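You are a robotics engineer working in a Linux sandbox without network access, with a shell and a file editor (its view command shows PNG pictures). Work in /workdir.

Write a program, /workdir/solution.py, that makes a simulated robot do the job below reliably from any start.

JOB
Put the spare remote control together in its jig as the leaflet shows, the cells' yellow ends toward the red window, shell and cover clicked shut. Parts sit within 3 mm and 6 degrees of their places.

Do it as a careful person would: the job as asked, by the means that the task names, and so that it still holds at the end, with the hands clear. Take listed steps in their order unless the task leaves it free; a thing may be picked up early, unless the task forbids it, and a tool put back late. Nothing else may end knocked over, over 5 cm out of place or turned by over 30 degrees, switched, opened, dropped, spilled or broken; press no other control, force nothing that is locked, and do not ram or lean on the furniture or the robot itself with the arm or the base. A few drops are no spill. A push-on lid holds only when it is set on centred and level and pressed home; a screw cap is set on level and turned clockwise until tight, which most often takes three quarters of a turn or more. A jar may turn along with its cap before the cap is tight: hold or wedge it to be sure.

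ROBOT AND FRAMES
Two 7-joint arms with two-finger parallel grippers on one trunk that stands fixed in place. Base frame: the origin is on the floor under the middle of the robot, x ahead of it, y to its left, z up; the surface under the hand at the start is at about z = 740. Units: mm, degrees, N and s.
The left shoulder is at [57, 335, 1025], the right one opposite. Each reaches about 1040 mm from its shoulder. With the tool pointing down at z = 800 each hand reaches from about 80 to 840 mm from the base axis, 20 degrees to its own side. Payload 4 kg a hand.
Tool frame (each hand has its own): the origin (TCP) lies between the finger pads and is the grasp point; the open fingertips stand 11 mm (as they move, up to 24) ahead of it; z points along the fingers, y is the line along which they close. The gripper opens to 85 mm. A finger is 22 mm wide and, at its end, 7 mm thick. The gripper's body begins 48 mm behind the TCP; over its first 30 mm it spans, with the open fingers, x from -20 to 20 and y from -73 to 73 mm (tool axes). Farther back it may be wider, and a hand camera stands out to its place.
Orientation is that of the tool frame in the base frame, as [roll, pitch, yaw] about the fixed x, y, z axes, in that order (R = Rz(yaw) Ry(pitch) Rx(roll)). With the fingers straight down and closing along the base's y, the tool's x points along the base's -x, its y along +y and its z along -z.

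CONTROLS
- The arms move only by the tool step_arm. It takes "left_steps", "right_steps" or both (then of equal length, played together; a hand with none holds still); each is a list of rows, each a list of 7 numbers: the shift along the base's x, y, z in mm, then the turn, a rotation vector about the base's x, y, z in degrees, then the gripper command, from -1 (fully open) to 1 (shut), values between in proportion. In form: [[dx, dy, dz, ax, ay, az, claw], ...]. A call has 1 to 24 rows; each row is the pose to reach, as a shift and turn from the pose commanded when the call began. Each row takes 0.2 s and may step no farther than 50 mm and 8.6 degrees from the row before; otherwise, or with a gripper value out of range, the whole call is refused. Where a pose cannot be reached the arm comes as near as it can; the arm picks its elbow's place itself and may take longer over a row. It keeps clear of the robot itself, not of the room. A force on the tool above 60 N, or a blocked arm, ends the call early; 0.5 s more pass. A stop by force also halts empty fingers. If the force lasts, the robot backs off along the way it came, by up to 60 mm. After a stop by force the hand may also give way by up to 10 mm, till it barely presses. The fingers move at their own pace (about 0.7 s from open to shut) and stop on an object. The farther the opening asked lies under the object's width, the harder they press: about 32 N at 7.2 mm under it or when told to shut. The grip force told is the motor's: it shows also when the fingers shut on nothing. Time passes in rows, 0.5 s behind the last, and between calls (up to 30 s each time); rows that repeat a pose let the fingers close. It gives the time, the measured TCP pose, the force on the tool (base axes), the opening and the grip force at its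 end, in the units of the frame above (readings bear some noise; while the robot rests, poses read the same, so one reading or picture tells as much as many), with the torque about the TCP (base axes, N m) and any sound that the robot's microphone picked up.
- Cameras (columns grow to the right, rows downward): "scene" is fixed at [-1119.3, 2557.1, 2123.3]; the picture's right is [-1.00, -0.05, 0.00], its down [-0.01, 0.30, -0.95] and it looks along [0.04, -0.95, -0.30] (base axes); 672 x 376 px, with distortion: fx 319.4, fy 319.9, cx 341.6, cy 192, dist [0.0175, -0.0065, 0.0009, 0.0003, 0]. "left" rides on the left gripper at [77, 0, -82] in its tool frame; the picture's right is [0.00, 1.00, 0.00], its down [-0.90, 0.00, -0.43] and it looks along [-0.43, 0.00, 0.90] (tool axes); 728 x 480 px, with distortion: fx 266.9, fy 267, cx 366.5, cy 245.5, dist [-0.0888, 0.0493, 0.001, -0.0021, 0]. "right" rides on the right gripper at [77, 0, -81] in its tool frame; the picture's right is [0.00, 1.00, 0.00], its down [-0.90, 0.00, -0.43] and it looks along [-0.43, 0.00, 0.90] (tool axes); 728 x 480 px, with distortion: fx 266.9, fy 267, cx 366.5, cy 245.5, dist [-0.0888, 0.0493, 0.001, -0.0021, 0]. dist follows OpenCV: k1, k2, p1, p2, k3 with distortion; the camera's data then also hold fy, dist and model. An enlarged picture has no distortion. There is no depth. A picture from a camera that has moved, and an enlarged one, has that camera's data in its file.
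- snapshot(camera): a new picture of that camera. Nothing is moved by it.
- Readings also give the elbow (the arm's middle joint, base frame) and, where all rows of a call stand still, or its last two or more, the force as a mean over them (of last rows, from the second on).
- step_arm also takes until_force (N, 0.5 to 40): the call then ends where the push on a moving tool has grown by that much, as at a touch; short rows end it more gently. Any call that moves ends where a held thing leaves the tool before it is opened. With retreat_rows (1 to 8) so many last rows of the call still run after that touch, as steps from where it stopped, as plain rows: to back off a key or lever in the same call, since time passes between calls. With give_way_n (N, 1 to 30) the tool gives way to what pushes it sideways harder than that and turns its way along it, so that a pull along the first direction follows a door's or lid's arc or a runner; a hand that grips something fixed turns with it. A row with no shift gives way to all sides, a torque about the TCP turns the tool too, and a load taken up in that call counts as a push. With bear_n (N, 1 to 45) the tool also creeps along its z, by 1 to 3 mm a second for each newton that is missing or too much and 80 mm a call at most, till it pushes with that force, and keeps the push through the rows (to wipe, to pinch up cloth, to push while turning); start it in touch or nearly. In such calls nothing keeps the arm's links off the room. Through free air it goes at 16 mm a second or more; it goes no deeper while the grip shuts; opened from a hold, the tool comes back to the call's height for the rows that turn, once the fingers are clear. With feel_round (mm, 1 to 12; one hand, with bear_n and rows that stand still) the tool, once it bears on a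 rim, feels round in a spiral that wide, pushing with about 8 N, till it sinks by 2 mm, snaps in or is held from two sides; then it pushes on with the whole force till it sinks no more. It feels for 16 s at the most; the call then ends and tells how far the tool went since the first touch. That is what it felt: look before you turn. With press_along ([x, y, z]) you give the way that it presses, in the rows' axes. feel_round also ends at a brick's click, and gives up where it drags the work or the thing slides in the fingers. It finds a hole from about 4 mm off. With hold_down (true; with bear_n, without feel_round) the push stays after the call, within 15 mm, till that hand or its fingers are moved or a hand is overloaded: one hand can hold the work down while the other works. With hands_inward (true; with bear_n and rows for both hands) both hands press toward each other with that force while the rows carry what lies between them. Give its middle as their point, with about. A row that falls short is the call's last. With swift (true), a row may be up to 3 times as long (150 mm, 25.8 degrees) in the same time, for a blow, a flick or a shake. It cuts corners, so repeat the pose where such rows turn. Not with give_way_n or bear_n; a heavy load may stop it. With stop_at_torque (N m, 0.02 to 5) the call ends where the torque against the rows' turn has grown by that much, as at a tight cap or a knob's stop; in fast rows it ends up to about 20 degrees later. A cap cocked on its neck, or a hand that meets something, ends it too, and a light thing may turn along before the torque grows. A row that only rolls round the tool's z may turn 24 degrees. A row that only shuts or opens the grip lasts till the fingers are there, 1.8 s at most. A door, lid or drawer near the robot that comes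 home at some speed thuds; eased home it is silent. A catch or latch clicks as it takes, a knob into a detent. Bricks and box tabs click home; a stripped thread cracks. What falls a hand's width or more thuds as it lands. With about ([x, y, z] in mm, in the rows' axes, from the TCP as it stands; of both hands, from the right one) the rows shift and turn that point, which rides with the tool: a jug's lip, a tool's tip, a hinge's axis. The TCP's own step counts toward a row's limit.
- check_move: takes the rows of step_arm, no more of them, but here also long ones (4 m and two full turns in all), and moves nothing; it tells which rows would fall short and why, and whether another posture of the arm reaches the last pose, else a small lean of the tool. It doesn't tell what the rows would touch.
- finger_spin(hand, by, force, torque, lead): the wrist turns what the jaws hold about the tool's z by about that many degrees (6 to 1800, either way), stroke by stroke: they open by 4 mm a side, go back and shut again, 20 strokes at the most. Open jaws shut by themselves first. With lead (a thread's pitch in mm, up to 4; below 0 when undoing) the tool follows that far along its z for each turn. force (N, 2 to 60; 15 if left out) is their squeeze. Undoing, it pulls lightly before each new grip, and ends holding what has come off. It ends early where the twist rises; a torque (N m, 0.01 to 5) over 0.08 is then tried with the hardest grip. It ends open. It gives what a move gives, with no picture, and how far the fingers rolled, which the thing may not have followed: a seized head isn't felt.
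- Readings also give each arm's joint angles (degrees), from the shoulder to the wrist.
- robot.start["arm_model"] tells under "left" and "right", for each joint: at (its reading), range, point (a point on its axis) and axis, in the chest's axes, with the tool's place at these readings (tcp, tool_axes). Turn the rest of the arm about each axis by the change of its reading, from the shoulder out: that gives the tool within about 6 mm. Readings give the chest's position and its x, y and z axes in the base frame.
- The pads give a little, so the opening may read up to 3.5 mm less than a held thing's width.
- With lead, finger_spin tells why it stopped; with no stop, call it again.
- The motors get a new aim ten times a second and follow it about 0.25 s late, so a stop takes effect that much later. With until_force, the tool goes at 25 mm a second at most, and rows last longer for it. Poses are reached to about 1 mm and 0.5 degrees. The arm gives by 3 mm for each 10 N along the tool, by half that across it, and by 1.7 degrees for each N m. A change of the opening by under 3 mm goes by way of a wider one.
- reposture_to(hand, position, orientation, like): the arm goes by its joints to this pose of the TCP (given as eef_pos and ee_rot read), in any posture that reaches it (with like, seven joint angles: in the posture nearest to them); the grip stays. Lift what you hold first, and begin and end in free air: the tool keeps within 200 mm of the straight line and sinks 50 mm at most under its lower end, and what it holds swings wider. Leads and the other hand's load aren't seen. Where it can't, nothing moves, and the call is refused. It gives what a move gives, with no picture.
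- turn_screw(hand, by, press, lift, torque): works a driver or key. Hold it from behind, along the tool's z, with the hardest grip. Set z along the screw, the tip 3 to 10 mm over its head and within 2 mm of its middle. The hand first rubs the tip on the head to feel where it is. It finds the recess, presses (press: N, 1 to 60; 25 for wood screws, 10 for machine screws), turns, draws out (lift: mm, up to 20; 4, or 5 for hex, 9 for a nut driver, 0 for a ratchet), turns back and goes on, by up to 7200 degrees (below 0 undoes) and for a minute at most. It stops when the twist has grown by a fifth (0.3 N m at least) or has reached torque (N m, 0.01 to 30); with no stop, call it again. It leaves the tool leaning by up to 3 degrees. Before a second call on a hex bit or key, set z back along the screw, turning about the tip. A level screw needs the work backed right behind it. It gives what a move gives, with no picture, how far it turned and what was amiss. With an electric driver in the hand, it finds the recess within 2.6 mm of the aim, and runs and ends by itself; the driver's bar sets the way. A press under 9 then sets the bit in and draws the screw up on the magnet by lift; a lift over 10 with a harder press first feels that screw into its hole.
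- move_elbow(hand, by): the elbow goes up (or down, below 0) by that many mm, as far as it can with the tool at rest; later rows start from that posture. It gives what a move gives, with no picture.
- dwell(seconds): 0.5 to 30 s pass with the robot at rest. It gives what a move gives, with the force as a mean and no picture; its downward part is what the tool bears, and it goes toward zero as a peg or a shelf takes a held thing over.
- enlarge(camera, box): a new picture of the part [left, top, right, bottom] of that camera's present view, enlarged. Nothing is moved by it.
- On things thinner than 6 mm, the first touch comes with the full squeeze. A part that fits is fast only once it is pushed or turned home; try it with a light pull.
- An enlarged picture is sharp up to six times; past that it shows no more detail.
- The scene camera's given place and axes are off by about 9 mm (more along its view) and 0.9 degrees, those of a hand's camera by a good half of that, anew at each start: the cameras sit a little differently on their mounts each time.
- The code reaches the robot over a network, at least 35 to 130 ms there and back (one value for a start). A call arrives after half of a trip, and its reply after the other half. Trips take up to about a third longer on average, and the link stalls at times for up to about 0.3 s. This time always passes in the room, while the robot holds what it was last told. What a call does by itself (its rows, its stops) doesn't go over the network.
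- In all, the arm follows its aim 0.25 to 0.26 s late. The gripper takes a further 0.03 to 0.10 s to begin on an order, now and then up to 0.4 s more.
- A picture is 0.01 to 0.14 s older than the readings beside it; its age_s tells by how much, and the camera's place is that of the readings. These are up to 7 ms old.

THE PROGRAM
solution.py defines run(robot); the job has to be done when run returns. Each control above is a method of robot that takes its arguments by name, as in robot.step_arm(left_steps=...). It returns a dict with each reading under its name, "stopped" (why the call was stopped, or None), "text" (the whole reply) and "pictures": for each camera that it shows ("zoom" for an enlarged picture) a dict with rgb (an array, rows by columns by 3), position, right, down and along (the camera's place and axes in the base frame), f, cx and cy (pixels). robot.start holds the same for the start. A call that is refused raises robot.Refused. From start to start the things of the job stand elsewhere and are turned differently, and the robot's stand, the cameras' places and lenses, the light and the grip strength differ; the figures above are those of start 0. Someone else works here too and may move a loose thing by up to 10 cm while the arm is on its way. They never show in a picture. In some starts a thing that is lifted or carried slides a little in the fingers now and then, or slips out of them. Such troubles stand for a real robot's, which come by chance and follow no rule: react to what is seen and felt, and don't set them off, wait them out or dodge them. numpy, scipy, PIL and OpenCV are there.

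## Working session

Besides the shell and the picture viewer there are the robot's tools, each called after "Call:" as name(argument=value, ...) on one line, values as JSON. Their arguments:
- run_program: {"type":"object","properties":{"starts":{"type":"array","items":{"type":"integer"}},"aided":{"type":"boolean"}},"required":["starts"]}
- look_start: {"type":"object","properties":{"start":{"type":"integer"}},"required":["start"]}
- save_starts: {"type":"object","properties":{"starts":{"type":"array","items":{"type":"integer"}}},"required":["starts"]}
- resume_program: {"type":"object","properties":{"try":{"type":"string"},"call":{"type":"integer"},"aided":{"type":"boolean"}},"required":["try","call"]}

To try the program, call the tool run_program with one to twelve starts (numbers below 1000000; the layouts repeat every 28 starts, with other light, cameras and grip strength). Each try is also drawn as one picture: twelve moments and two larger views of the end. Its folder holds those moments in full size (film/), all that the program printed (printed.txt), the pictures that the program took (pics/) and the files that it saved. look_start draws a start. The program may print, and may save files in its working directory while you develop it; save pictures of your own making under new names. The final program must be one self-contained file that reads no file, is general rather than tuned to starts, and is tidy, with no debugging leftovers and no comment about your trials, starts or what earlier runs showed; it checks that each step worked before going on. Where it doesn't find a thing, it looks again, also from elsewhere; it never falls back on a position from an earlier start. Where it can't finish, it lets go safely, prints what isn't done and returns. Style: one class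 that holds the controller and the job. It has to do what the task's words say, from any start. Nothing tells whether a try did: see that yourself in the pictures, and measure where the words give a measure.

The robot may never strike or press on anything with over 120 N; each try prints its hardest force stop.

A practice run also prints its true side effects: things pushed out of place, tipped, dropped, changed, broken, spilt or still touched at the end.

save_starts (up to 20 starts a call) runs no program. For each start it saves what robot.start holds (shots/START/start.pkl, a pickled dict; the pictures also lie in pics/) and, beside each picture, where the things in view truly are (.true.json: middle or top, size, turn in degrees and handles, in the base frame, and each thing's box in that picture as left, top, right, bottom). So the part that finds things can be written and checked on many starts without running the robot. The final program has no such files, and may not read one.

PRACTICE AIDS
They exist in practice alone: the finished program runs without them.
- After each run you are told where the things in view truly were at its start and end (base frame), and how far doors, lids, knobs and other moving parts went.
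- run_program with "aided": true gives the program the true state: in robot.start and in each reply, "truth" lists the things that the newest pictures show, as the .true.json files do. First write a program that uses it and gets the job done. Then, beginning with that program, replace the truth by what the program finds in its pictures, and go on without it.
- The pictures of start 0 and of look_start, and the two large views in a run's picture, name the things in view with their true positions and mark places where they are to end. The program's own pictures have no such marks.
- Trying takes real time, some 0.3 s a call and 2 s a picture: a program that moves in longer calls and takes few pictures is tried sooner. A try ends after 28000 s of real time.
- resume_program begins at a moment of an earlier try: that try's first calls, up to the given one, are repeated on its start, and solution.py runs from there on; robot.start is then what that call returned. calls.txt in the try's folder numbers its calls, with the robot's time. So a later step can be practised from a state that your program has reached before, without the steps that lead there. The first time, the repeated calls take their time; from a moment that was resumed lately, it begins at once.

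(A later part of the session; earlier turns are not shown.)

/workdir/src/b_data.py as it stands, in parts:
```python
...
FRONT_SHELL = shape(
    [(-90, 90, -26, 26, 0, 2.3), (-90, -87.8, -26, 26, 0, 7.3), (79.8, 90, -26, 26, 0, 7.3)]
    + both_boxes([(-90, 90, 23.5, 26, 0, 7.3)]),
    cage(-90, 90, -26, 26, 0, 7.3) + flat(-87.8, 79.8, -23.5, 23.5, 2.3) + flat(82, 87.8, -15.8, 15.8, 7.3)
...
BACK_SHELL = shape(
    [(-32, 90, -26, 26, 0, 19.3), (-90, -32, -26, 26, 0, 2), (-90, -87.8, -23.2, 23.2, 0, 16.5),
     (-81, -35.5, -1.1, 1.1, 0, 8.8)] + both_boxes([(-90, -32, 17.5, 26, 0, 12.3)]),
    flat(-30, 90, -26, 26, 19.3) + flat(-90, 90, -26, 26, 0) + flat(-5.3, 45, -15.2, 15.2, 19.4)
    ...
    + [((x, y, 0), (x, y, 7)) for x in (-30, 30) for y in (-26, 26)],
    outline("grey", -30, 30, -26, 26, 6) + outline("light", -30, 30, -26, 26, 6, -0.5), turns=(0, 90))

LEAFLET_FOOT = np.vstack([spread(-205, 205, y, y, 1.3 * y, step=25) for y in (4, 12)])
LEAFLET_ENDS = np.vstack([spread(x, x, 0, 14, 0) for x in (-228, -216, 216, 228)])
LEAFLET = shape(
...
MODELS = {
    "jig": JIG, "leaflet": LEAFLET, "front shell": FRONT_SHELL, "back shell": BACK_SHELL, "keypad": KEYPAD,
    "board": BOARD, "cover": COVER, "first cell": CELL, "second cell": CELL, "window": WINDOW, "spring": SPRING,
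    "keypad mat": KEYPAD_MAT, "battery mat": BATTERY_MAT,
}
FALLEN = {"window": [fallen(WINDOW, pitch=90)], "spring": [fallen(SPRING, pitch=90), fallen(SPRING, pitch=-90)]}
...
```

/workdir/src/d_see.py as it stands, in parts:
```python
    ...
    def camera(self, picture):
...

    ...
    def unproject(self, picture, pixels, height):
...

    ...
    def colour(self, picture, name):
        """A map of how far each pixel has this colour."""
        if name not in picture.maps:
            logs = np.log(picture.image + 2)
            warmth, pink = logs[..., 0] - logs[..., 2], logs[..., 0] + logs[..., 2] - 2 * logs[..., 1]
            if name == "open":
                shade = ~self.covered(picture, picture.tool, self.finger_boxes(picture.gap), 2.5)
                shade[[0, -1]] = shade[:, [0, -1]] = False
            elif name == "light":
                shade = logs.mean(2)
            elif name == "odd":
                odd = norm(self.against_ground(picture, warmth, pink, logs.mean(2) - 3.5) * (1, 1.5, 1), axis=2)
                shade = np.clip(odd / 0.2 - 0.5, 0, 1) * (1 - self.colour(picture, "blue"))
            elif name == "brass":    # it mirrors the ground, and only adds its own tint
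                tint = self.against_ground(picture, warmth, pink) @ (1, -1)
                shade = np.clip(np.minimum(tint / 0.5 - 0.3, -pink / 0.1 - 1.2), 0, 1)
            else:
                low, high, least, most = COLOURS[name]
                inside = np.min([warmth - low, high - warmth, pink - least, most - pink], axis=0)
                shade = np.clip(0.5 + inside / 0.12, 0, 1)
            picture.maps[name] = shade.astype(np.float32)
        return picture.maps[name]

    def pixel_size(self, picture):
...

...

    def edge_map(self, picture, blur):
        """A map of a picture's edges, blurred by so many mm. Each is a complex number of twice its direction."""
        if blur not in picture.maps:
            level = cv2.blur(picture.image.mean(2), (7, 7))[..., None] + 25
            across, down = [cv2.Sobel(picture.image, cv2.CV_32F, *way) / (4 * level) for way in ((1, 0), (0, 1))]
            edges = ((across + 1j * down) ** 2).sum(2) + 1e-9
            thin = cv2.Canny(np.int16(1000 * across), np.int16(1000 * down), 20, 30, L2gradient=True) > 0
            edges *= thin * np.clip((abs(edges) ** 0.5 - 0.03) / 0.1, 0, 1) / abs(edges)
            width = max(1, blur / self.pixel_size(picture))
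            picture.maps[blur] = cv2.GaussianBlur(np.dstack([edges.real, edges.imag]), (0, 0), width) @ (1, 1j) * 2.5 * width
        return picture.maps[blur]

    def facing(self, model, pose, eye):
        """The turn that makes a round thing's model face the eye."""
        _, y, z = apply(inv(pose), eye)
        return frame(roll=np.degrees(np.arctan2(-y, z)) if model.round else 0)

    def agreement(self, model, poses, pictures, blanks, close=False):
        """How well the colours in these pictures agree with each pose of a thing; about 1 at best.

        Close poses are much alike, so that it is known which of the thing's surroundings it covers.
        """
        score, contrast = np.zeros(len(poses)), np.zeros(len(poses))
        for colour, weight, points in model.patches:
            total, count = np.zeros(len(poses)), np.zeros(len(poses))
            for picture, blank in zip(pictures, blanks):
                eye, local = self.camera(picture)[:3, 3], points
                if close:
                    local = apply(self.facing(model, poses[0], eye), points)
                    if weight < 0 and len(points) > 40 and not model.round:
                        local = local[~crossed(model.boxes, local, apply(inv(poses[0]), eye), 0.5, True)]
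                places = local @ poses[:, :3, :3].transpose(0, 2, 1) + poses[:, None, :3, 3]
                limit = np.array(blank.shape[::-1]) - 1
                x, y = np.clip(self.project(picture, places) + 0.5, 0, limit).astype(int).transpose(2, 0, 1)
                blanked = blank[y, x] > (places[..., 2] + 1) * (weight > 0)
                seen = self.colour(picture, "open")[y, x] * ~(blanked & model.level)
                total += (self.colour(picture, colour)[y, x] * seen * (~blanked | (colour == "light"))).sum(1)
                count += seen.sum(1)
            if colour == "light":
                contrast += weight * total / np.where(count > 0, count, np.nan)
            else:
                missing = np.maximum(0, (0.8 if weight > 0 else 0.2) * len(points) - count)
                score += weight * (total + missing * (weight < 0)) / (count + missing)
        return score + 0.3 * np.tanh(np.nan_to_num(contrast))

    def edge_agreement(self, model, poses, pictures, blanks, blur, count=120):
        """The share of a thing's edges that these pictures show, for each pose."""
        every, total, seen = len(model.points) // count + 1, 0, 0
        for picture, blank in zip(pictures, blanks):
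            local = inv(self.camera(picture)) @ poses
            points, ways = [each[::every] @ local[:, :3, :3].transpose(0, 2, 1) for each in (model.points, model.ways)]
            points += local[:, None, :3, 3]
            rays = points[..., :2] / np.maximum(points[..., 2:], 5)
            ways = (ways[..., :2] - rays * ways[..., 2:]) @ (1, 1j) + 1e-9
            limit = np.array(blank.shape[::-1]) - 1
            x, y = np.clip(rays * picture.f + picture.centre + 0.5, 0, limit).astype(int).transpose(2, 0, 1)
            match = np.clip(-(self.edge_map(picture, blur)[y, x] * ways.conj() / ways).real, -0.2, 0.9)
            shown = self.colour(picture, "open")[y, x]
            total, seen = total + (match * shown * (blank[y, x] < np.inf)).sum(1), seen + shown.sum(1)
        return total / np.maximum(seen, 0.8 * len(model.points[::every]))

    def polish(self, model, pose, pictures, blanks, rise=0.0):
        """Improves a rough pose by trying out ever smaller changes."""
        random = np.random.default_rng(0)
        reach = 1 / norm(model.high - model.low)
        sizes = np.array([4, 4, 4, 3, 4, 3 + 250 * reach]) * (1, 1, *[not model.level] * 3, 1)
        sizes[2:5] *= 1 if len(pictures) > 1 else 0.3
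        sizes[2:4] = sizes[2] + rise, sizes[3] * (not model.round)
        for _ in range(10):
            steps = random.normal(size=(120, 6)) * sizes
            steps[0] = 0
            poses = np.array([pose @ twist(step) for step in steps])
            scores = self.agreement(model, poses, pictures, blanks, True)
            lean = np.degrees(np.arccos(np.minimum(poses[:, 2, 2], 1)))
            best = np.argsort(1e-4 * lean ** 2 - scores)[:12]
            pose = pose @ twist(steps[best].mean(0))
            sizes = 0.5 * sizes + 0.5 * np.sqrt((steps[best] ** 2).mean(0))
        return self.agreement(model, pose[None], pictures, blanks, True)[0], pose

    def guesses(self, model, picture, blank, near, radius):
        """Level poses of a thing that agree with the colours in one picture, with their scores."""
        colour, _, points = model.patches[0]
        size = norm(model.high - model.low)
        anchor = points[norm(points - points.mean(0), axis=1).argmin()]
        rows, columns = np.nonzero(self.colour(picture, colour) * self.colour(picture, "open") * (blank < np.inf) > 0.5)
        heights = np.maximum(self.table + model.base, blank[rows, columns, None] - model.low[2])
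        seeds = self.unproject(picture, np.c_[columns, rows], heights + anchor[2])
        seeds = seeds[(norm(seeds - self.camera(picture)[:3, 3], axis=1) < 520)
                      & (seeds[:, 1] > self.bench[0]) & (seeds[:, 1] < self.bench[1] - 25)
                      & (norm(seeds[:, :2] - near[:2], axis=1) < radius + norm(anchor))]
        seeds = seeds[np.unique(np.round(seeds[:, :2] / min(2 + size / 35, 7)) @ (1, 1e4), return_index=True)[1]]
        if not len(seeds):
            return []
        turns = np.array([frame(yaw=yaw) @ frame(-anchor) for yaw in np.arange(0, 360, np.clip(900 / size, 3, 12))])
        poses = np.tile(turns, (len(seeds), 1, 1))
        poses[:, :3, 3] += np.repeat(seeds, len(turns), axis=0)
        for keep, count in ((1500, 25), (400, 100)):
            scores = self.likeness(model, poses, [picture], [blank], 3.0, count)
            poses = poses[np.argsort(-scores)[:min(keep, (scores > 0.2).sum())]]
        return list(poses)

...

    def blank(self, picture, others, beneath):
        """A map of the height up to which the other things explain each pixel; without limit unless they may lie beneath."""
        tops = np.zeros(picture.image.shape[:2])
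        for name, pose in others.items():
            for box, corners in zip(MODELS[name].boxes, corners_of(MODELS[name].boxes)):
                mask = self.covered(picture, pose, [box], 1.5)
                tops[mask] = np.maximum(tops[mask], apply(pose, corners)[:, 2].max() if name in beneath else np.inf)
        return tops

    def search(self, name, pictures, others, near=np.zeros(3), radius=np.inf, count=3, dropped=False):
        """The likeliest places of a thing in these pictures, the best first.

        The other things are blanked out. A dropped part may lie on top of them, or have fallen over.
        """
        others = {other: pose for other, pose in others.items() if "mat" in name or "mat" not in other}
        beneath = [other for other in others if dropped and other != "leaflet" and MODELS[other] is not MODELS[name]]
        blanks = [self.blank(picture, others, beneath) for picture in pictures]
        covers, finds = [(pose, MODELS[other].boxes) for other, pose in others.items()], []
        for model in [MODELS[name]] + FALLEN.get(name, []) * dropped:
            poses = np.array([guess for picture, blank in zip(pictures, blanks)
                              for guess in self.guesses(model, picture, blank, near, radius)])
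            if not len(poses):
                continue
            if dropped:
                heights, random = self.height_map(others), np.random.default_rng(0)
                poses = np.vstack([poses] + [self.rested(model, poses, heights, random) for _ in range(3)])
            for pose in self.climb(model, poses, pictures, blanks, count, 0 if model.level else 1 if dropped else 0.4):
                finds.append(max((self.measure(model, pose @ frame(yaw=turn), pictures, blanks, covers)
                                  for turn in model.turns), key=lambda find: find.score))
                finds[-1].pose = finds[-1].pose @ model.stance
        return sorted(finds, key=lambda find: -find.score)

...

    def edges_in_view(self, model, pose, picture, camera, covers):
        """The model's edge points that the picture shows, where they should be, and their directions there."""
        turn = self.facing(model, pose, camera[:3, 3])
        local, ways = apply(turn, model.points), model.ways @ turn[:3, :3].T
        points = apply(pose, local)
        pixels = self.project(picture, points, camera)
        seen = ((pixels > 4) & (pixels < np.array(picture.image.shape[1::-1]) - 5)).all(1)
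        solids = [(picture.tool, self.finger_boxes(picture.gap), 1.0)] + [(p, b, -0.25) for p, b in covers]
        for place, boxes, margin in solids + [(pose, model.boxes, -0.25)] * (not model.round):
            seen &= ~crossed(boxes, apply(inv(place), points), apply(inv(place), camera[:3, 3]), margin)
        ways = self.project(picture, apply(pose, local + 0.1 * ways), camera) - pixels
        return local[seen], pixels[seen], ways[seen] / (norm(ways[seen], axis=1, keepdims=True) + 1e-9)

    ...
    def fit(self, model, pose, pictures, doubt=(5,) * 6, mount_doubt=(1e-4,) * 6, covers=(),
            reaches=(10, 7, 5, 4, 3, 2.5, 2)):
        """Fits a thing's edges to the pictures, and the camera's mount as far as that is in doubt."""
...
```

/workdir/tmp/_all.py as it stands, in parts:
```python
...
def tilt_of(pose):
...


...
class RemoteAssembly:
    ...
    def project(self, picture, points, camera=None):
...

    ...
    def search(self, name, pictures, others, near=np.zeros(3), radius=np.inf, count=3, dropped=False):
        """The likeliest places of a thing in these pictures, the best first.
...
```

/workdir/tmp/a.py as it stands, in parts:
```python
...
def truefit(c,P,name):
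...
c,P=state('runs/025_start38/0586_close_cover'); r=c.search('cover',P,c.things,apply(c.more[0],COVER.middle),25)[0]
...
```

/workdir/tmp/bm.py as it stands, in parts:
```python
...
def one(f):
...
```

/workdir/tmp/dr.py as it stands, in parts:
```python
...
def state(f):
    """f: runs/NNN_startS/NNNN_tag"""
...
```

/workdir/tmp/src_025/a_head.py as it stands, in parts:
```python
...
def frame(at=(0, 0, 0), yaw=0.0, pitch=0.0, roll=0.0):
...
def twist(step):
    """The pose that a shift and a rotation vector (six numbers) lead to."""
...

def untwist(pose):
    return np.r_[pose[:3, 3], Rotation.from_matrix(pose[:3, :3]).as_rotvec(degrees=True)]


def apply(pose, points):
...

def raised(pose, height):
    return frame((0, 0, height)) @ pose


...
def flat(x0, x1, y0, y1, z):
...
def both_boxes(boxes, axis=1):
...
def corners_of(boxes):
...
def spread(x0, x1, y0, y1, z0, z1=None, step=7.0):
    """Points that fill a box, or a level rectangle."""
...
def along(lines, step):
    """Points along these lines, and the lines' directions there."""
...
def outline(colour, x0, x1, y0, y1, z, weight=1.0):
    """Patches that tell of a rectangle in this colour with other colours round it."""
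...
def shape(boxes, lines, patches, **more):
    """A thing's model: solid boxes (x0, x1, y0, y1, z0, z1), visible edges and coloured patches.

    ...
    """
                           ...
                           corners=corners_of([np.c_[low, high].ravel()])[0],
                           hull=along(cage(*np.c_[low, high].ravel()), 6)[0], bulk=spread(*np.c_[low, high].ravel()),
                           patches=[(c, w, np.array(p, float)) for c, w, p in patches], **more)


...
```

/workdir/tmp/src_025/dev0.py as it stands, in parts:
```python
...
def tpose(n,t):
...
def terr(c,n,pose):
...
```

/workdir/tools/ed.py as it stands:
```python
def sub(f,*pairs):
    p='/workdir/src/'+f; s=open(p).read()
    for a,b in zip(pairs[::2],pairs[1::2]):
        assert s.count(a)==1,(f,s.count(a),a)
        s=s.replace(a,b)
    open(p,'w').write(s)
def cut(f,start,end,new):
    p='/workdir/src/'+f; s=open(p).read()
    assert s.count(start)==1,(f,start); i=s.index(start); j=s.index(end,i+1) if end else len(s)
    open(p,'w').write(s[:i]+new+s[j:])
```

View /workdir/tmp/a.png

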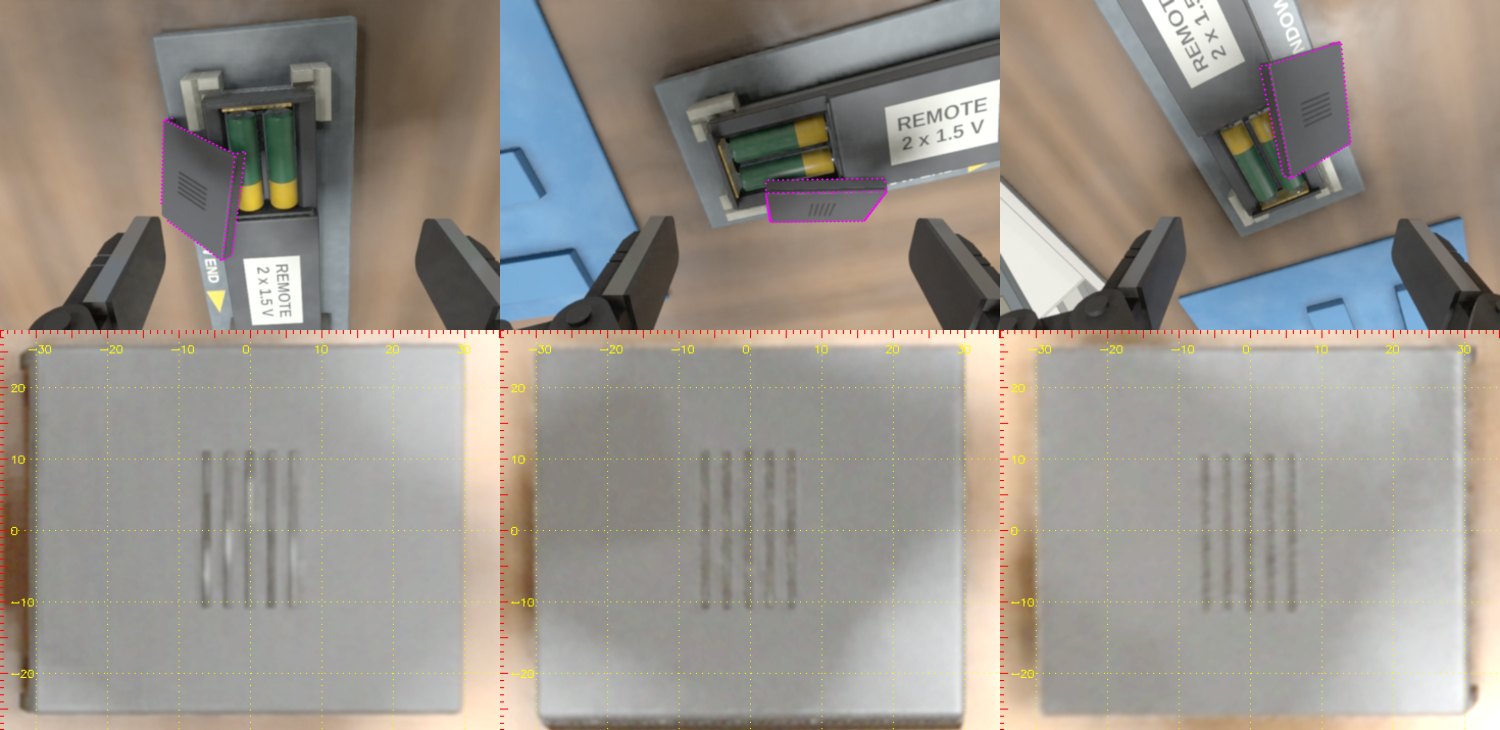

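```bash
cd /workdir; export OMP_NUM_THREADS=1; python3 - <<'EOF'
exec(open('tools/ed.py').read())
cut('d_see.py','    def guesses(','    def blank(','''    def guesses(self, model, picture, blank, heights, near, radius):
        """Poses of a thing that agree with one picture: level ones, or those in which it rests on these heights."""
        colour, _, points = model.patches[0]
        size = norm(model.high - model.low)
        anchor = points[norm(points - points.mean(0), axis=1).argmin()]
        rows, columns = np.nonzero(self.colour(picture, colour) * self.colour(picture, "open") * (blank < np.inf) > 0.5)
        bases = np.maximum(self.table + model.base, blank[rows, columns, None] - model.low[2])
        seeds = self.unproject(picture, np.c_[columns, rows], bases + anchor[2])
        seeds = seeds[(norm(seeds - self.camera(picture)[:3, 3], axis=1) < 520)
                      & (seeds[:, 1] > self.bench[0]) & (seeds[:, 1] < self.bench[1] - 25)
                      & (norm(seeds[:, :2] - near[:2], axis=1) < radius + norm(anchor))]
        seeds = seeds[np.unique(np.round(seeds[:, :2] / min(2 + size / 35, 7)) @ (1, 1e4), return_index=True)[1]]
        if not len(seeds):
            return []
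        turns = np.array([frame(yaw=yaw) @ frame(-anchor) for yaw in np.arange(0, 360, np.clip(900 / size, 3, 12))])
        poses = np.tile(turns, (len(seeds), 1, 1))
        poses[:, :3, 3] += np.repeat(seeds, len(turns), axis=0)
        if heights is not None:
            poses = np.vstack([self.rested(model, some, heights) for some in batches(poses)])
        for keep, count in ((1500, 25), (400, 100)):
            scores = self.likeness(model, poses, [picture], [blank], None, 3.0, count)
            poses = poses[np.argsort(-scores)[:keep]]
        return list(poses[:(scores > 0.2).sum()])

    def likeness(self, model, poses, pictures, blanks, heights, blur, count):
        """How well colours, edges and heights agree with each pose, going by about so many points."""
        patches = [(colour, weight, points[::len(points) // count + 1]) for colour, weight, points in model.patches]
        sparse = SimpleNamespace(level=model.level, patches=patches)
        return np.concatenate([self.agreement(sparse, some, pictures, blanks) / 2 - self.unrest(model, some, heights)
                               + self.edge_agreement(model, some, pictures, blanks, blur, 2 * count)
                               for some in batches(poses)])

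    def height_map(self, others):
        """A function that gives the height of the bench, or of these things on it, at some points."""
        corner, grid = np.array([0, -1000]), np.full((2000, 1500), self.table, np.float32)
        tops = [apply(pose, corners[[1, 3, 7, 5]])
                for name, pose in others.items() for corners in corners_of(MODELS[name].boxes)]
        for top in sorted(tops, key=lambda top: top[:, 2].mean()):
            cv2.fillConvexPoly(grid, np.int32(top[:, :2] - corner + 0.5), top[:, 2].mean())
        return lambda points: grid.T[tuple(np.clip(points[..., :2] - corner + 0.5, 0, (1499, 1999)).astype(int).T)].T

    @staticmethod
    def rested(model, poses, heights):
        """These level poses, each tipped and moved up or down till the thing lies as low as it can."""
        half = (model.high - model.low)[:2] / 2 - 1
        spots = spread(-half[0], half[0], -half[1], half[1], 0, step=5)[:, :2]
        poses = poses @ frame(np.r_[model.middle[:2], model.low[2]])
        ground, slopes = heights(placed(poses, np.pad(spots, ((0, 0), (0, 1))))), np.zeros((len(poses), 2))
        for rise in 8 * 0.8 ** np.arange(16):
            first = spots[(ground - slopes @ spots.T).argmax(1)] / half
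            slopes += rise * first / (half + 5) / (0.3 + (first ** 2).sum(1, keepdims=True))
        poses[:, 2, 3] = (ground - slopes @ spots.T).max(1)
        tips = np.c_[np.zeros((len(poses), 3)), 60 * slopes[:, ::-1].clip(-0.9, 0.9) * (1, -1), np.zeros(len(poses))]
        return poses @ twists(tips) @ frame(-np.r_[model.middle[:2], model.low[2]])

    @staticmethod
    def unrest(model, poses, heights):
        """A penalty for poses that hover over these heights or sink into them."""
        if heights is None:
            return np.zeros(len(poses))
        points = placed(poses, model.bulk[::len(model.bulk) // 150 + 1])
        gaps = points[..., 2] - heights(points)
        return np.minimum(0.2, np.clip(-gaps - 1, 0, 3).mean(1) / 3 + np.maximum(0, gaps.min(1) - 2) / 30)

    def climb(self, model, poses, pictures, blanks, heights, count):
        """Lets each pose take the best of some random steps, again and again, while the worse ones drop out."""
        random = np.random.default_rng(0)
        tipping = 0 if model.level else 0.4 if heights is None else 1
        swing = np.degrees(2 / (model.high - model.low + 15)[[1, 0, 0]])
        sizes = np.r_[1, 1, not model.level, swing * (tipping * (not model.round), tipping, 1)]
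        apart = np.clip(norm(model.high - model.low) / 12, 6, 15)
        for size, keep in zip((0, 4, 4, 3, 3, 3, 2, 2, 1.5, 1, 1), (300, 200, 150, 100, 60, 40, 30, 20, 15, 0, 0)):
            steps = random.normal(size=(len(poses), 2500 // len(poses) + 1, 6)) * sizes * size
            steps *= random.random(steps.shape) < 0.6
            steps[:, 0] = 0
            trials = poses[:, None] @ twists(steps)
            scores = self.likeness(model, np.vstack(trials), pictures, blanks, heights, 3.0 if keep > 30 else 1.5, 50)
            scores = scores.reshape(len(poses), -1)
            poses = trials[np.arange(len(poses)), scores.argmax(1)][np.argsort(-scores.max(1))]
            ends, chosen = placed(poses, model.corners[[0, -1]]), []
            for index, end in enumerate(ends):
                if len(chosen) < max(keep, count) and (abs(ends[chosen] - end).max((1, 2)) > apart * (1 - keep / 400)).all():
                    chosen.append(index)
            poses = poses[chosen]
        return poses

''')
cut('d_see.py','        others = {other: pose for other, pose in others.items() if "mat" in name','    def edges_in_view(','''        heights = self.height_map(others) if dropped else None
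        others = {other: pose for other, pose in others.items() if "mat" in name or "mat" not in other}
        beneath = [other for other in others if dropped and other != "leaflet" and MODELS[other] is not MODELS[name]]
        blanks = [self.blank(picture, others, beneath) for picture in pictures]
        covers, finds = [(pose, MODELS[other].boxes) for other, pose in others.items()], []
        for model in [MODELS[name]] + FALLEN.get(name, []) * dropped:
            poses = [guess for picture, blank in zip(pictures, blanks)
                     for guess in self.guesses(model, picture, blank, heights, near, radius)]
            for pose in self.climb(model, np.array(poses), pictures, blanks, heights, count) if poses else ():
                find = max((self.measure(model, pose @ frame(yaw=turn), pictures, blanks, covers)
                            for turn in model.turns), key=lambda find: find.score)
                find.score -= self.unrest(model, find.pose[None], heights)[0]
                find.pose = find.pose @ model.stance
                finds.append(find)
        return sorted(finds, key=lambda find: -find.score)

    def measure(self, model, pose, pictures, blanks, covers):
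        """Brings a rough pose to fit the edges, and scores it by these and by the colours."""
        doubt = np.array([3.0, 3, *[0.03 if model.level else 3] * 3, 3])
        doubt[3] *= 0.01 if model.round else 1
        find = self.fit(model, pose, pictures, doubt, covers=covers)
        find.colours = self.agreement(model, find.pose[None], pictures, blanks, True)[0]
        find.score = (find.colours + find.quality) / 2
        return find

''')
sub('d_see.py','places = local @ poses[:, :3, :3].transpose(0, 2, 1) + poses[:, None, :3, 3]','places = placed(poses, local)',
'''            points, ways = [each[::every] @ local[:, :3, :3].transpose(0, 2, 1) for each in (model.points, model.ways)]
            points += local[:, None, :3, 3]
''','''            points, ways = placed(local, model.points[::every]), placed(local, model.ways[::every]) - local[:, None, :3, 3]
''','poses = np.array([pose @ twist(step) for step in steps])','poses = pose @ twists(steps)')
sub('a_head.py','def untwist(pose):','''def twists(steps):
    """The same for a whole array of steps."""
    poses = np.tile(np.eye(4), steps.shape[:-1] + (1, 1))
    poses[..., :3, :3].flat = Rotation.from_rotvec(steps[..., 3:].reshape(-1, 3), degrees=True).as_matrix()
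    poses[..., :3, 3] = steps[..., :3]
    return poses


def untwist(pose):''','def raised(pose, height):','''def placed(poses, points):
    """The points as each of these poses places them."""
    return points @ poses[:, :3, :3].transpose(0, 2, 1) + poses[:, None, :3, 3]


def batches(poses):
    return np.split(poses, range(2000, len(poses), 2000))


def raised(pose, height):''','bulk=spread(*np.c_[low, high].ravel()),','\n                           bulk=np.vstack([spread(*box) for box in boxes]),')
sub('b_data.py','(79.8, 90, -26, 26, 0, 7.3)]\n    + both_boxes([(-90, 90, 23.5, 26, 0, 7.3)]),','(79.8, 82, -26, 26, 0, 7.3),\n     (87.8, 90, -26, 26, 0, 7.3)] + both_boxes([(-90, 90, 23.5, 26, 0, 7.3), (82, 87.8, 15.8, 26, 0, 7.3)]),',
'[(-32, 90, -26, 26, 0, 19.3), (-90, -32, -26, 26, 0, 2), (-90, -87.8, -23.2, 23.2, 0, 16.5),\n     (-81, -35.5, -1.1, 1.1, 0, 8.8)] + both_boxes([(-90, -32, 17.5, 26, 0, 12.3)]),',
'[(-32, 90, -26, 26, 17, 19.3), (-32, -30, -26, 26, 0, 17), (88, 90, -26, 26, 0, 17), (-90, -32, -26, 26, 0, 2),\n     (-90, -87.8, -23.2, 23.2, 0, 16.5), (-81, -35.5, -1.1, 1.1, 0, 8.8)]\n    + both_boxes([(-90, -32, 17.5, 26, 0, 12.3), (-32, 90, 24, 26, 0, 17)]),')
EOF
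time python3 tmp/bm.py front_shell,back_shell,cover close,round 025 | grep -v "^out.*front"
```

```text
MISS 025_start42/0097_round_front_shell     d  68 tilt 31   9s T -                F 0.82(1.02/0.64) [-2.0 1.0 -4.0 0.0] t22
out  025_start38/0630_close_cover           d  76 tilt 39   4s T -                F 0.68(0.94/0.42) [36.0 -122.0 16.0 15.0] t2
out  025_start38/0639_close_cover           d  76 tilt 39   4s T -                F 0.69(0.95/0.54) [35.0 -102.0 14.0 -168.0] t3
out  025_start38/0648_close_cover           d  61 tilt 39   4s T -                F 0.71(0.96/0.46) [35.0 -114.0 16.0 -167.0] t2
out  025_start38/0657_close_cover           d  76 tilt 39   4s T -                F 0.74(0.96/0.56) [35.0 -102.0 14.0 -168.0] t1
out  025_start38/0667_close_cover           d  70 tilt 39   4s T -                F 0.66(0.92/0.51) [38.0 -103.0 14.0 103.0] t1
MISS 025_start38/0621_round_cover           d  40 tilt 39   5s T -                F 0.66(0.94/0.54) [33.0 -107.0 14.0 -75.0] t2
front shell {'ok  ': 39, 'RANK': 0, 'MISS': 1, 'out ': 7} true min [0.86 0.91 0.91 0.93] false max [0.84 0.89 0.98 1.01]
back shell {'ok  ': 15, 'RANK': 0, 'MISS': 0, 'out ': 3} true min [0.68 0.7  0.72 0.72] false max [0.46 0.49 0.5 ]
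cover {'ok  ': 5, 'RANK': 0, 'MISS': 1, 'out ': 6} true min [0.79 0.87 0.88 0.9 ] false max [0.68 0.69 0.71 0.74]
real	3m17.198s
user	6m25.552s
sys	0m2.826s
```

```bash
cd /workdir; export OMP_NUM_THREADS=1; cat > tmp/dbg.py <<'EOF'
exec(open('tmp/a.py').read().split("ims=[]")[0])
f=sys.argv[1]; c,P=state('runs/'+f); kind,name=f.split('/')[-1].split('_',1)[1].split('_',1); name=name.replace('_',' ')
c.things.pop(name,None); r=truefit(c,P,name); m=MODELS[name]; print('true',r.quality,tilt_of(r.pose),c.terr(name,r.pose))
def dist(M,poses):
    A=placed(poses@M.stance,m.corners); B=apply(r.pose,m.corners)
    return np.min([norm(A-B[ix],axis=2).mean(1) for ix in ([range(8)]+([[6,7,4,5,2,3,0,1]] if name in('cover','window') else []))],0)
L=c.likeness; acc=[]
def like(model,poses,pictures,blanks,heights,blur,count):
    s=L(model,poses,pictures,blanks,heights,blur,count); d=dist(model,poses); rank=np.argsort(np.argsort(-s))
    k=d.argmin(); near=d<9; t=L(model,(r.pose@inv(model.stance))[None],pictures,blanks,heights,blur,count)[0]
    print(len(pictures),len(poses),'true %.2f best %.2f @%.0f'%(t,s.max(),d[s.argmax()]),'nearest %.1f rank %d s %.2f'%(d[k],rank[k],s[k]),'near n',near.sum(),'best rank',rank[near].min(initial=99999))
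    return s
c.likeness=like
c.search(name,P,c.things,apply(c.more[0],m.middle),170 if kind=='round' else 40,5,True)
EOF
python3 tmp/dbg.py 025_start38/0621_round_cover; python3 tmp/dbg.py 025_start42/0097_round_front_shell
```

```text
true 0.90176916 38.93424916973208 [-0.11 -0.52  0.36 -0.24 39.  ]
1 40864 true 1.07 best 1.19 @110 nearest 5.5 rank 217 s 0.92 near n 13 best rank 53
1 1500 true 1.09 best 1.20 @110 nearest 5.5 rank 198 s 0.93 near n 10 best rank 73
1 42432 true 0.98 best 1.13 @109 nearest 6.1 rank 1386 s 0.79 near n 19 best rank 636
1 1500 true 1.00 best 1.13 @111 nearest 6.1 rank 1291 s 0.80 near n 5 best rank 558
1 38816 true 1.12 best 1.18 @63 nearest 6.3 rank 1144 s 0.84 near n 19 best rank 546
1 1500 true 1.13 best 1.18 @64 nearest 6.3 rank 1420 s 0.79 near n 7 best rank 633
3 3600 true 1.08 best 1.12 @110 nearest 5.5 rank 3448 s 0.84 near n 12 best rank 3189
3 2700 true 1.08 best 1.12 @110 nearest 41.2 rank 2487 s 0.68 near n 0 best rank 99999
3 2576 true 1.08 best 1.12 @110 nearest 42.0 rank 2135 s 0.81 near n 0 best rank 99999
3 2596 true 1.08 best 1.12 @110 nearest 41.4 rank 2361 s 0.83 near n 0 best rank 99999
3 2508 true 1.08 best 1.12 @110 nearest 39.6 rank 2473 s 0.61 near n 0 best rank 99999
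3 2544 true 1.08 best 1.12 @110 nearest 40.2 rank 2485 s 0.68 near n 0 best rank 99999
3 2520 true 1.08 best 1.04 @110 nearest 44.7 rank 2493 s 0.63 near n 0 best rank 99999
3 2520 true 1.08 best 1.04 @110 nearest 47.8 rank 2315 s 0.75 near n 0 best rank 99999
3 2520 true 1.08 best 1.04 @111 nearest 61.1 rank 1535 s 0.91 near n 0 best rank 99999
3 2505 true 1.08 best 1.04 @111 nearest 66.3 rank 1448 s 0.95 near n 0 best rank 99999
3 2505 true 1.08 best 1.05 @111 nearest 75.6 rank 2375 s 0.87 near n 0 best rank 99999
true 0.69912446 30.679414497089123 [-0.65  0.47 -0.28  0.14 31.  ]
1 45448 true 1.19 best 1.21 @187 nearest 5.3 rank 6 s 1.07 near n 4 best rank 1
1 1500 true 1.14 best 1.12 @187 nearest 5.3 rank 10 s 1.03 near n 4 best rank 1
1 46816 true 1.11 best 1.05 @7 nearest 6.9 rank 0 s 1.05 near n 2 best rank 0
1 1500 true 1.18 best 1.10 @7 nearest 6.9 rank 0 s 1.10 near n 2 best rank 0
1 49932 true 1.23 best 1.10 @187 nearest 5.6 rank 64 s 0.94 near n 4 best rank 4
1 1500 true 1.22 best 1.10 @187 nearest 5.6 rank 9 s 1.02 near n 4 best rank 4
3 3600 true 1.18 best 1.12 @187 nearest 5.3 rank 25 s 1.08 near n 30 best rank 15
3 2700 true 1.18 best 1.13 @187 nearest 3.6 rank 15 s 1.07 near n 37 best rank 3
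3 2604 true 1.18 best 1.17 @6 nearest 2.5 rank 10 s 1.10 near n 32 best rank 0
3 2520 true 1.18 best 1.17 @187 nearest 4.5 rank 19 s 1.13 near n 72 best rank 1
3 2522 true 1.18 best 1.20 @6 nearest 4.2 rank 2 s 1.17 near n 70 best rank 0
3 2508 true 1.18 best 1.21 @5 nearest 3.1 rank 16 s 1.17 near n 106 best rank 0
3 2506 true 1.14 best 1.16 @5 nearest 3.2 rank 92 s 1.04 near n 178 best rank 0
3 2506 true 1.14 best 1.16 @5 nearest 3.1 rank 83 s 1.05 near n 177 best rank 0
3 2506 true 1.14 best 1.17 @5 nearest 3.4 rank 294 s 1.01 near n 178 best rank 0
3 2506 true 1.14 best 1.18 @5 nearest 4.0 rank 6 s 1.17 near n 179 best rank 0
3 2505 true 1.14 best 1.18 @5 nearest 3.2 rank 755 s 1.06 near n 501 best rank 0
```

```bash
cd /workdir; export OMP_NUM_THREADS=1; python3 - <<'EOF'
exec(open('tools/ed.py').read())
cut('d_see.py','    def edge_map(','    def facing(','''    def edges(self, picture):
        """A picture's edges, each as a complex number of twice its direction."""
        if "edges" not in picture.maps:
            level = cv2.blur(picture.image.mean(2), (7, 7))[..., None] + 25
            across, down = [cv2.Sobel(picture.image, cv2.CV_32F, *way) / (4 * level) for way in ((1, 0), (0, 1))]
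            edges = ((across + 1j * down) ** 2).sum(2) + 1e-9
            thin = cv2.Canny(np.int16(1000 * across), np.int16(1000 * down), 20, 30, L2gradient=True) > 0
            picture.maps["edges"] = edges * thin * np.clip((abs(edges) ** 0.5 - 0.03) / 0.1, 0, 1) / abs(edges)
        return picture.maps["edges"]

    def blurred(self, picture, lines, blur):
        """Blurs a map of thin lines by so many mm, keeping their height."""
        width = max(1, blur / self.pixel_size(picture))
        return 2.5 * width * cv2.GaussianBlur(np.float32(lines), (0, 0), width)

    def edge_map(self, picture, blur):
        """The blurred edges; where they crowd they count no more than a single one."""
        if blur not in picture.maps:
            edges = self.edges(picture)
            real, imag, crowd = [self.blurred(picture, part, blur) for part in (edges.real, edges.imag, abs(edges))]
            picture.maps[blur] = (real + 1j * imag) / np.maximum(crowd, 1)
        return picture.maps[blur]

''')
sub('d_see.py','''            elif name == "odd":''','''            elif name == "busy":
                shade = np.clip(2 * self.blurred(picture, abs(self.edges(picture)), 1.5) - 0.1, 0, 1)
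            elif name == "odd":''',
'''        for keep, count in ((1500, 25), (400, 100)):
            scores = self.likeness(model, poses, [picture], [blank], None, 3.0, count)
            poses = poses[np.argsort(-scores)[:keep]]
        return list(poses[:(scores > 0.2).sum()])
''','''        scores = self.likeness(model, poses, [picture], [blank], None, 3.0, 25)
        poses = poses[np.argsort(-scores)[:min(5000, (scores > 0.2).sum())]]
        return list(distinct(model, poses, 4 + size / 15, 400))
''')
cut('d_see.py','            ends, chosen = placed(','        return poses\n\n    def blank','''            poses = distinct(model, poses, apart, max(keep, count))
''')
sub('a_head.py','def raised(pose, height):','''def distinct(model, poses, apart, count):
    """The first so many poses of a thing that lie this far apart."""
    ends, chosen = placed(poses, model.corners[[0, -1]]), []
    for index, end in enumerate(ends):
        if len(chosen) < count and (abs(ends[chosen] - end).max((1, 2)) > apart).all():
            chosen.append(index)
    return poses[chosen]


def raised(pose, height):''')
sub('b_data.py','''outline("light", -30, 30, -26, 26, 6, -0.5), turns=(0, 90))''','''outline("light", -30, 30, -26, 26, 6, -0.5)
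    + [("busy", 0.4, spread(-5, 5, -9, 9, 7, step=4)),
       ("busy", -1, np.vstack([along(flat(-x, x, -y, y, 7), 6)[0] for x, y in ((13, 18), (19, 18), (25, 21))]))],
    turns=(0, 90))''')
EOF
python3 tmp/dbg.py 025_start38/0621_round_cover | cut -c1-100;  time python3 tmp/bm.py cover close,round '02?' all
```

```text
true 0.90176916 38.93424916973208 [-0.11 -0.52  0.36 -0.24 39.  ]
1 40864 true 1.19 best 1.30 @80 nearest 5.5 rank 173 s 1.03 near n 13 best rank 41
1 42432 true 1.04 best 1.24 @79 nearest 6.1 rank 2109 s 0.80 near n 19 best rank 1077
1 38816 true 1.13 best 1.30 @66 nearest 6.3 rank 2932 s 0.78 near n 19 best rank 1723
3 3600 true 1.13 best 1.22 @79 nearest 5.7 rank 888 s 0.90 near n 21 best rank 834
3 2700 true 1.13 best 1.22 @79 nearest 7.3 rank 816 s 0.91 near n 7 best rank 693
3 2600 true 1.13 best 1.23 @81 nearest 7.0 rank 1795 s 0.81 near n 8 best rank 962
3 2533 true 1.13 best 1.23 @81 nearest 6.7 rank 1726 s 0.86 near n 15 best rank 1032
3 2600 true 1.13 best 1.23 @77 nearest 4.5 rank 869 s 1.05 near n 31 best rank 869
3 2520 true 1.13 best 1.23 @77 nearest 2.7 rank 1207 s 1.07 near n 38 best rank 1144
3 2520 true 1.18 best 1.17 @78 nearest 43.6 rank 1815 s 0.95 near n 0 best rank 99999
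3 2520 true 1.18 best 1.17 @78 nearest 44.0 rank 2399 s 0.86 near n 0 best rank 99999
3 2520 true 1.18 best 1.18 @78 nearest 46.1 rank 2218 s 0.97 near n 0 best rank 99999
3 2505 true 1.18 best 1.19 @78 nearest 47.9 rank 2407 s 0.99 near n 0 best rank 99999
3 2505 true 1.18 best 1.19 @78 nearest 65.4 rank 2306 s 1.05 near n 0 best rank 99999
ok   020_start28/0445_close_cover           d   0 tilt  0   3s T 0.54(0.42/0.66)  F 0.26(0.15/0.37) [2.0 -3.0 -4.0 0.0] t6
ok   020_start28/0465_close_cover           d   1 tilt  0   3s T 0.56(0.42/0.70)  F 0.31(0.24/0.37) [-1.0 -0.0 2.0 1.0] t12
ok   020_start32/0467_close_cover           d   2 tilt  0   3s T 0.54(0.34/0.75)  F -
ok   020_start32/0492_close_cover           d   0 tilt  0   3s T 0.59(0.42/0.76)  F -
ok   025_start38/0561_close_cover           d   2 tilt  0   3s T 0.49(0.23/0.76)  F -
ok   025_start38/0586_close_cover           d   1 tilt  0   3s T 0.67(0.39/0.95)  F -
ok   025_start38/0613_close_cover           d  40 tilt 39   4s T 0.61(0.40/0.82)  F 0.24(0.29/0.51) [35.0 -64.0 12.0 -169.0] t4
out  025_start38/0630_close_cover           d  76 tilt 39   4s T -                F 0.33(0.29/0.42) [41.0 -6.0 17.0 -172.0] t16
out  025_start38/0639_close_cover           d  76 tilt 39   4s T -                F 0.23(0.12/0.57) [39.0 -9.0 9.0 -167.0] t2
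out  025_start38/0648_close_cover           d  61 tilt 39   4s T -                F 0.34(0.30/0.44) [41.0 -6.0 15.0 7.0] t16
out  025_start38/0657_close_cover           d  76 tilt 39   4s T -                F 0.28(0.31/0.47) [36.0 -70.0 13.0 12.0] t4
ok   025_start38/0667_close_cover           d  70 tilt 39   5s T 0.61(0.40/0.83)  F 0.34(0.31/0.42) [41.0 -7.0 15.0 -173.0] t14
ok   025_start38/0677_close_cover           d  69 tilt 39   4s T 0.63(0.39/0.88)  F 0.26(0.31/0.60) [36.0 -69.0 11.0 -167.0] t1
ok   025_start40/0580_close_cover           d   2 tilt  0   4s T 0.58(0.36/0.79)  F -
ok   025_start40/0605_close_cover           d   1 tilt  0   3s T 0.57(0.38/0.77)  F -
MISS 025_start38/0621_round_cover           d  40 tilt 39   6s T -                F 0.30(0.26/0.64) [46.0 -44.0 11.0 -167.0] t2
cover {'ok  ': 11, 'RANK': 0, 'MISS': 1, 'out ': 4} true min [0.49 0.54 0.54 0.56] false max [0.23 0.28 0.33 0.34]
real	0m33.919s
user	1m2.649s
sys	0m0.459s
```

```bash
cd /workdir; export OMP_NUM_THREADS=1; python3 - <<'EOF'
exec(open('tools/ed.py').read())
sub('d_see.py','''            elif name == "odd":''','''            elif name == "plain":
                shade = 1 - self.colour(picture, "busy")
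            elif name == "odd":''')
cut('b_data.py','    outline("grey", -30, 30','LEAFLET_FOOT = ','''    outline("grey", -30, 30, -26, 26, 6, 0.5) + outline("light", -30, 30, -26, 26, 6, -0.5)
    + [("busy", 0.3, spread(-5, 5, -9, 9, 7, step=4)),
       ("plain", 0.5, np.vstack([along(flat(-x, x, -y, y, 7), 6)[0] for x, y in ((13, 17), (19, 17), (25, 21))]))],
    turns=(0, 90))

''')
EOF
python3 tmp/dbg.py 025_start38/0621_round_cover | cut -c1-100;  time python3 tmp/bm.py cover close,round '02?' all
```

```text
true 0.90176916 38.93424916973208 [-0.11 -0.52  0.36 -0.24 39.  ]
1 40864 true 1.15 best 1.10 @110 nearest 5.5 rank 19 s 1.03 near n 13 best rank 2
1 42432 true 1.00 best 1.07 @82 nearest 6.1 rank 251 s 0.91 near n 19 best rank 185
1 38816 true 1.14 best 1.13 @63 nearest 6.3 rank 269 s 0.91 near n 19 best rank 143
3 3600 true 1.10 best 1.02 @66 nearest 5.7 rank 126 s 0.95 near n 42 best rank 99
3 2700 true 1.10 best 1.02 @66 nearest 6.7 rank 282 s 0.87 near n 31 best rank 41
3 2600 true 1.10 best 1.02 @66 nearest 4.9 rank 754 s 0.82 near n 43 best rank 64
3 2550 true 1.10 best 1.03 @66 nearest 4.2 rank 120 s 0.97 near n 75 best rank 17
3 2600 true 1.10 best 1.07 @4 nearest 3.3 rank 1 s 1.05 near n 123 best rank 0
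3 2520 true 1.10 best 1.08 @2 nearest 2.3 rank 0 s 1.08 near n 160 best rank 0
3 2520 true 1.15 best 1.08 @2 nearest 1.8 rank 4 s 1.05 near n 186 best rank 0
3 2520 true 1.15 best 1.14 @2 nearest 1.7 rank 0 s 1.14 near n 167 best rank 0
3 2520 true 1.15 best 1.16 @2 nearest 1.4 rank 20 s 1.12 near n 252 best rank 0
3 2505 true 1.15 best 1.16 @2 nearest 0.6 rank 45 s 1.14 near n 334 best rank 0
3 2505 true 1.15 best 1.17 @1 nearest 0.7 rank 72 s 1.15 near n 1002 best rank 0
ok   020_start28/0445_close_cover           d   0 tilt  0   4s T 0.93(1.21/0.65)  F 0.69(0.96/0.42) [3.0 -5.0 -2.0 -179.0] t5
ok   020_start28/0465_close_cover           d   1 tilt  0   4s T 0.98(1.25/0.71)  F 0.74(1.09/0.39) [-1.0 0.0 4.0 0.0] t14
ok   020_start32/0467_close_cover           d   2 tilt  0   4s T 0.96(1.18/0.74)  F -
ok   020_start32/0492_close_cover           d   0 tilt  0   4s T 0.98(1.20/0.76)  F -
ok   025_start38/0561_close_cover           d   2 tilt  0   4s T 0.94(1.13/0.75)  F 0.65(0.89/0.42) [3.0 -3.0 -6.0 2.0] t9
ok   025_start38/0586_close_cover           d   1 tilt  0   4s T 1.06(1.18/0.95)  F -
ok   025_start38/0613_close_cover           d  40 tilt 39   5s T 1.00(1.20/0.81)  F 0.50(0.94/0.46) [35.0 -45.0 12.0 14.0] t5
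ok   025_start38/0630_close_cover           d  76 tilt 39   5s T 1.01(1.14/0.89)  F 0.64(0.87/0.40) [36.0 -122.0 17.0 15.0] t3
ok   025_start38/0639_close_cover           d  76 tilt 39   4s T 0.99(1.14/0.84)  F 0.64(0.83/0.55) [35.0 -102.0 14.0 12.0] t3
ok   025_start38/0648_close_cover           d  61 tilt 39   5s T 1.05(1.18/0.92)  F 0.65(0.91/0.56) [37.0 -119.0 14.0 13.0] t10
ok   025_start38/0657_close_cover           d  76 tilt 39   4s T 0.99(1.15/0.84)  F 0.67(0.83/0.56) [35.0 -102.0 14.0 -168.0] t1
ok   025_start38/0667_close_cover           d  70 tilt 39   4s T 0.99(1.16/0.81)  F 0.54(0.87/0.40) [35.0 -119.0 14.0 -164.0] t8
ok   025_start38/0677_close_cover           d  69 tilt 39   4s T 1.01(1.16/0.87)  F 0.61(0.98/0.63) [36.0 -45.0 11.0 13.0] t1
ok   025_start40/0580_close_cover           d   2 tilt  0   3s T 0.94(1.08/0.81)  F -
ok   025_start40/0605_close_cover           d   1 tilt  0   3s T 0.97(1.19/0.76)  F -
ok   025_start38/0621_round_cover           d  40 tilt 39   5s T 1.03(1.16/0.91)  F 0.73(0.95/0.51) [44.0 -44.0 18.0 -170.0] t16
cover {'ok  ': 16, 'RANK': 0, 'MISS': 0, 'out ': 0} true min [0.93 0.94 0.94 0.96] false max []
real	0m34.476s
user	1m4.535s
sys	0m0.534s
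```

```bash
cd /workdir; export OMP_NUM_THREADS=1; time python3 tmp/bm.py spring,window close,round '02?'
```

```text
MISS 020_start28/0292_close_spring          d   1 tilt  0   2s T -                F 0.74(0.95/0.53) [-1.0 2.0 0.0 0.0] t7
RANK 020_start28/0314_close_spring          d   1 tilt  0   6s T 0.68(0.86/0.51)  F 0.72(0.82/0.62) [-1.0 -0.0 -1.0 1.0] t177
ok   020_start30/0314_close_spring          d   1 tilt  0   2s T 0.64(0.70/0.58)  F 0.62(0.64/0.60) [-2.0 -2.0 1.0 180.0] t3
ok   020_start32/0337_close_spring          d   2 tilt  0   2s T 0.60(0.69/0.51)  F 0.56(0.62/0.50) [3.0 1.0 2.0 179.0] t4
MISS 025_start38/0370_close_spring          d   0 tilt  0   6s T -                F 0.62(0.47/0.78) [-4.0 -3.0 1.0 -180.0] t164
RANK 025_start38/0399_close_spring          d   1 tilt  0   6s T 0.74(0.71/0.77)  F 0.76(0.73/0.80) [-3.0 -2.0 -0.0 180.0] t0
ok   025_start41/0393_close_spring          d  44 tilt  0   5s T 0.86(0.98/0.73)  F 0.84(0.97/0.72) [0.0 1.0 -0.0 -0.0] t180
out  025_start41/0490_close_spring          d  64 tilt  0   5s T -                F 0.87(1.10/0.65) [1.0 1.0 1.0 1.0] t9
RANK 025_start41/0507_close_spring          d   0 tilt  0   5s T 0.80(0.75/0.85)  F 0.82(0.74/0.90) [1.0 3.0 -0.0 -180.0] t1
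RANK 025_start42/0568_close_spring          d   0 tilt  0   5s T 0.54(0.61/0.48)  F 0.72(0.78/0.65) [2.0 -3.0 -0.0 180.0] t179
MISS 025_start42/0586_close_spring          d   1 tilt  0   5s T -                F 0.67(0.62/0.72) [3.0 -3.0 1.0 -180.0] t7
ok   025_start37/0530_round_spring          d 121 tilt 90   7s T 0.78(0.58/0.97)  F 0.74(0.89/0.59) [-29.0 -74.0 12.0 -123.0] t72
RANK 025_start41/0411_round_spring          d  44 tilt  0   6s T 0.67(0.61/0.83)  F 0.68(0.79/0.61) [64.0 -60.0 20.0 -98.0] t76
MISS 025_start41/0464_round_spring          d  79 tilt  0   6s T -                F 0.72(0.89/0.62) [60.0 -51.0 15.0 -66.0] t128
ok   025_start39/0328_close_window          d   1 tilt 90   3s T 0.54(0.56/0.89)  F 0.53(0.77/0.30) [1.0 4.0 8.0 145.0] t30
RANK 025_start39/0338_close_window          d   1 tilt 90   4s T 0.48(0.59/0.71)  F 0.57(0.78/0.36) [1.0 3.0 9.0 146.0] t151
RANK 025_start39/0355_close_window          d   1 tilt 90   3s T 0.38(0.49/0.60)  F 0.56(0.75/0.40) [2.0 3.0 10.0 147.0] t151
RANK 025_start39/0365_close_window          d   1 tilt 90   4s T 0.49(0.58/0.73)  F 0.58(0.78/0.39) [1.0 4.0 8.0 146.0] t151
RANK 025_start39/0381_close_window          d   1 tilt 90   3s T 0.48(0.56/0.76)  F 0.58(0.77/0.38) [1.0 4.0 9.0 148.0] t28
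RANK 025_start39/0346_round_window          d   1 tilt 90   3s T 0.59(0.53/0.98)  F 0.65(0.72/0.58) [1.0 4.0 11.0 148.0] t152
RANK 025_start39/0373_round_window          d   1 tilt 90   3s T 0.61(0.56/1.00)  F 0.67(0.77/0.57) [0.0 4.0 9.0 -33.0] t27
spring {'ok  ': 10, 'RANK': 5, 'MISS': 4, 'out ': 28} true min [0.54 0.6  0.64 0.68] false max [0.62 0.67 0.74 0.87]
window {'ok  ': 19, 'RANK': 6, 'MISS': 0, 'out ': 2} true min [0.38 0.48 0.48 0.49] false max [0.1  0.15]
real	2m32.645s
user	5m0.207s
sys	0m1.695s
```

```bash
cd /workdir; export OMP_NUM_THREADS=1; cat > tmp/b.py <<'EOF'
exec(open('tmp/dr.py').read().split("if __name__")[0])
rows=[]
for f in sys.argv[1:]:
    c,P=state('runs/'+f); t=c.robot.T['spring']; row=[]
    pose=tpose('spring',t)@frame((-1,0,0))
    for p in P:
        u=c.project(p,np.array(t['centre'],float)); h=int(24/c.pixel_size(p))
        M=np.float32([[125/(2*h),0,62-u[0]*125/(2*h)],[0,125/(2*h),62-u[1]*125/(2*h)]])
        w=lambda im:cv2.warpAffine(cv2.GaussianBlur(im,(0,0),.5),M,(125,125))
        im=(255*np.clip(p.image/np.percentile(p.image,99.5),0,1)**.6).astype(np.uint8)
        row+=[w(im)]+[w(np.dstack([np.uint8(255*c.colour(p,n))]*3)) for n in sys.argv[0:0]+['brass','odd','busy']]
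    rows.append(np.hstack(row))
cv2.imwrite('tmp/a.png',np.vstack(rows)[...,::-1])
EOF
python3 tmp/b.py 020_start28/0292_close_spring 020_start30/0314_close_spring 020_start32/0337_close_spring 025_start38/0370_close_spring 025_start41/0507_close_spring 025_start42/0586_close_spring 025_start41/0464_round_spring 025_start37/0576_close_spring
```

```text
(no output)
```

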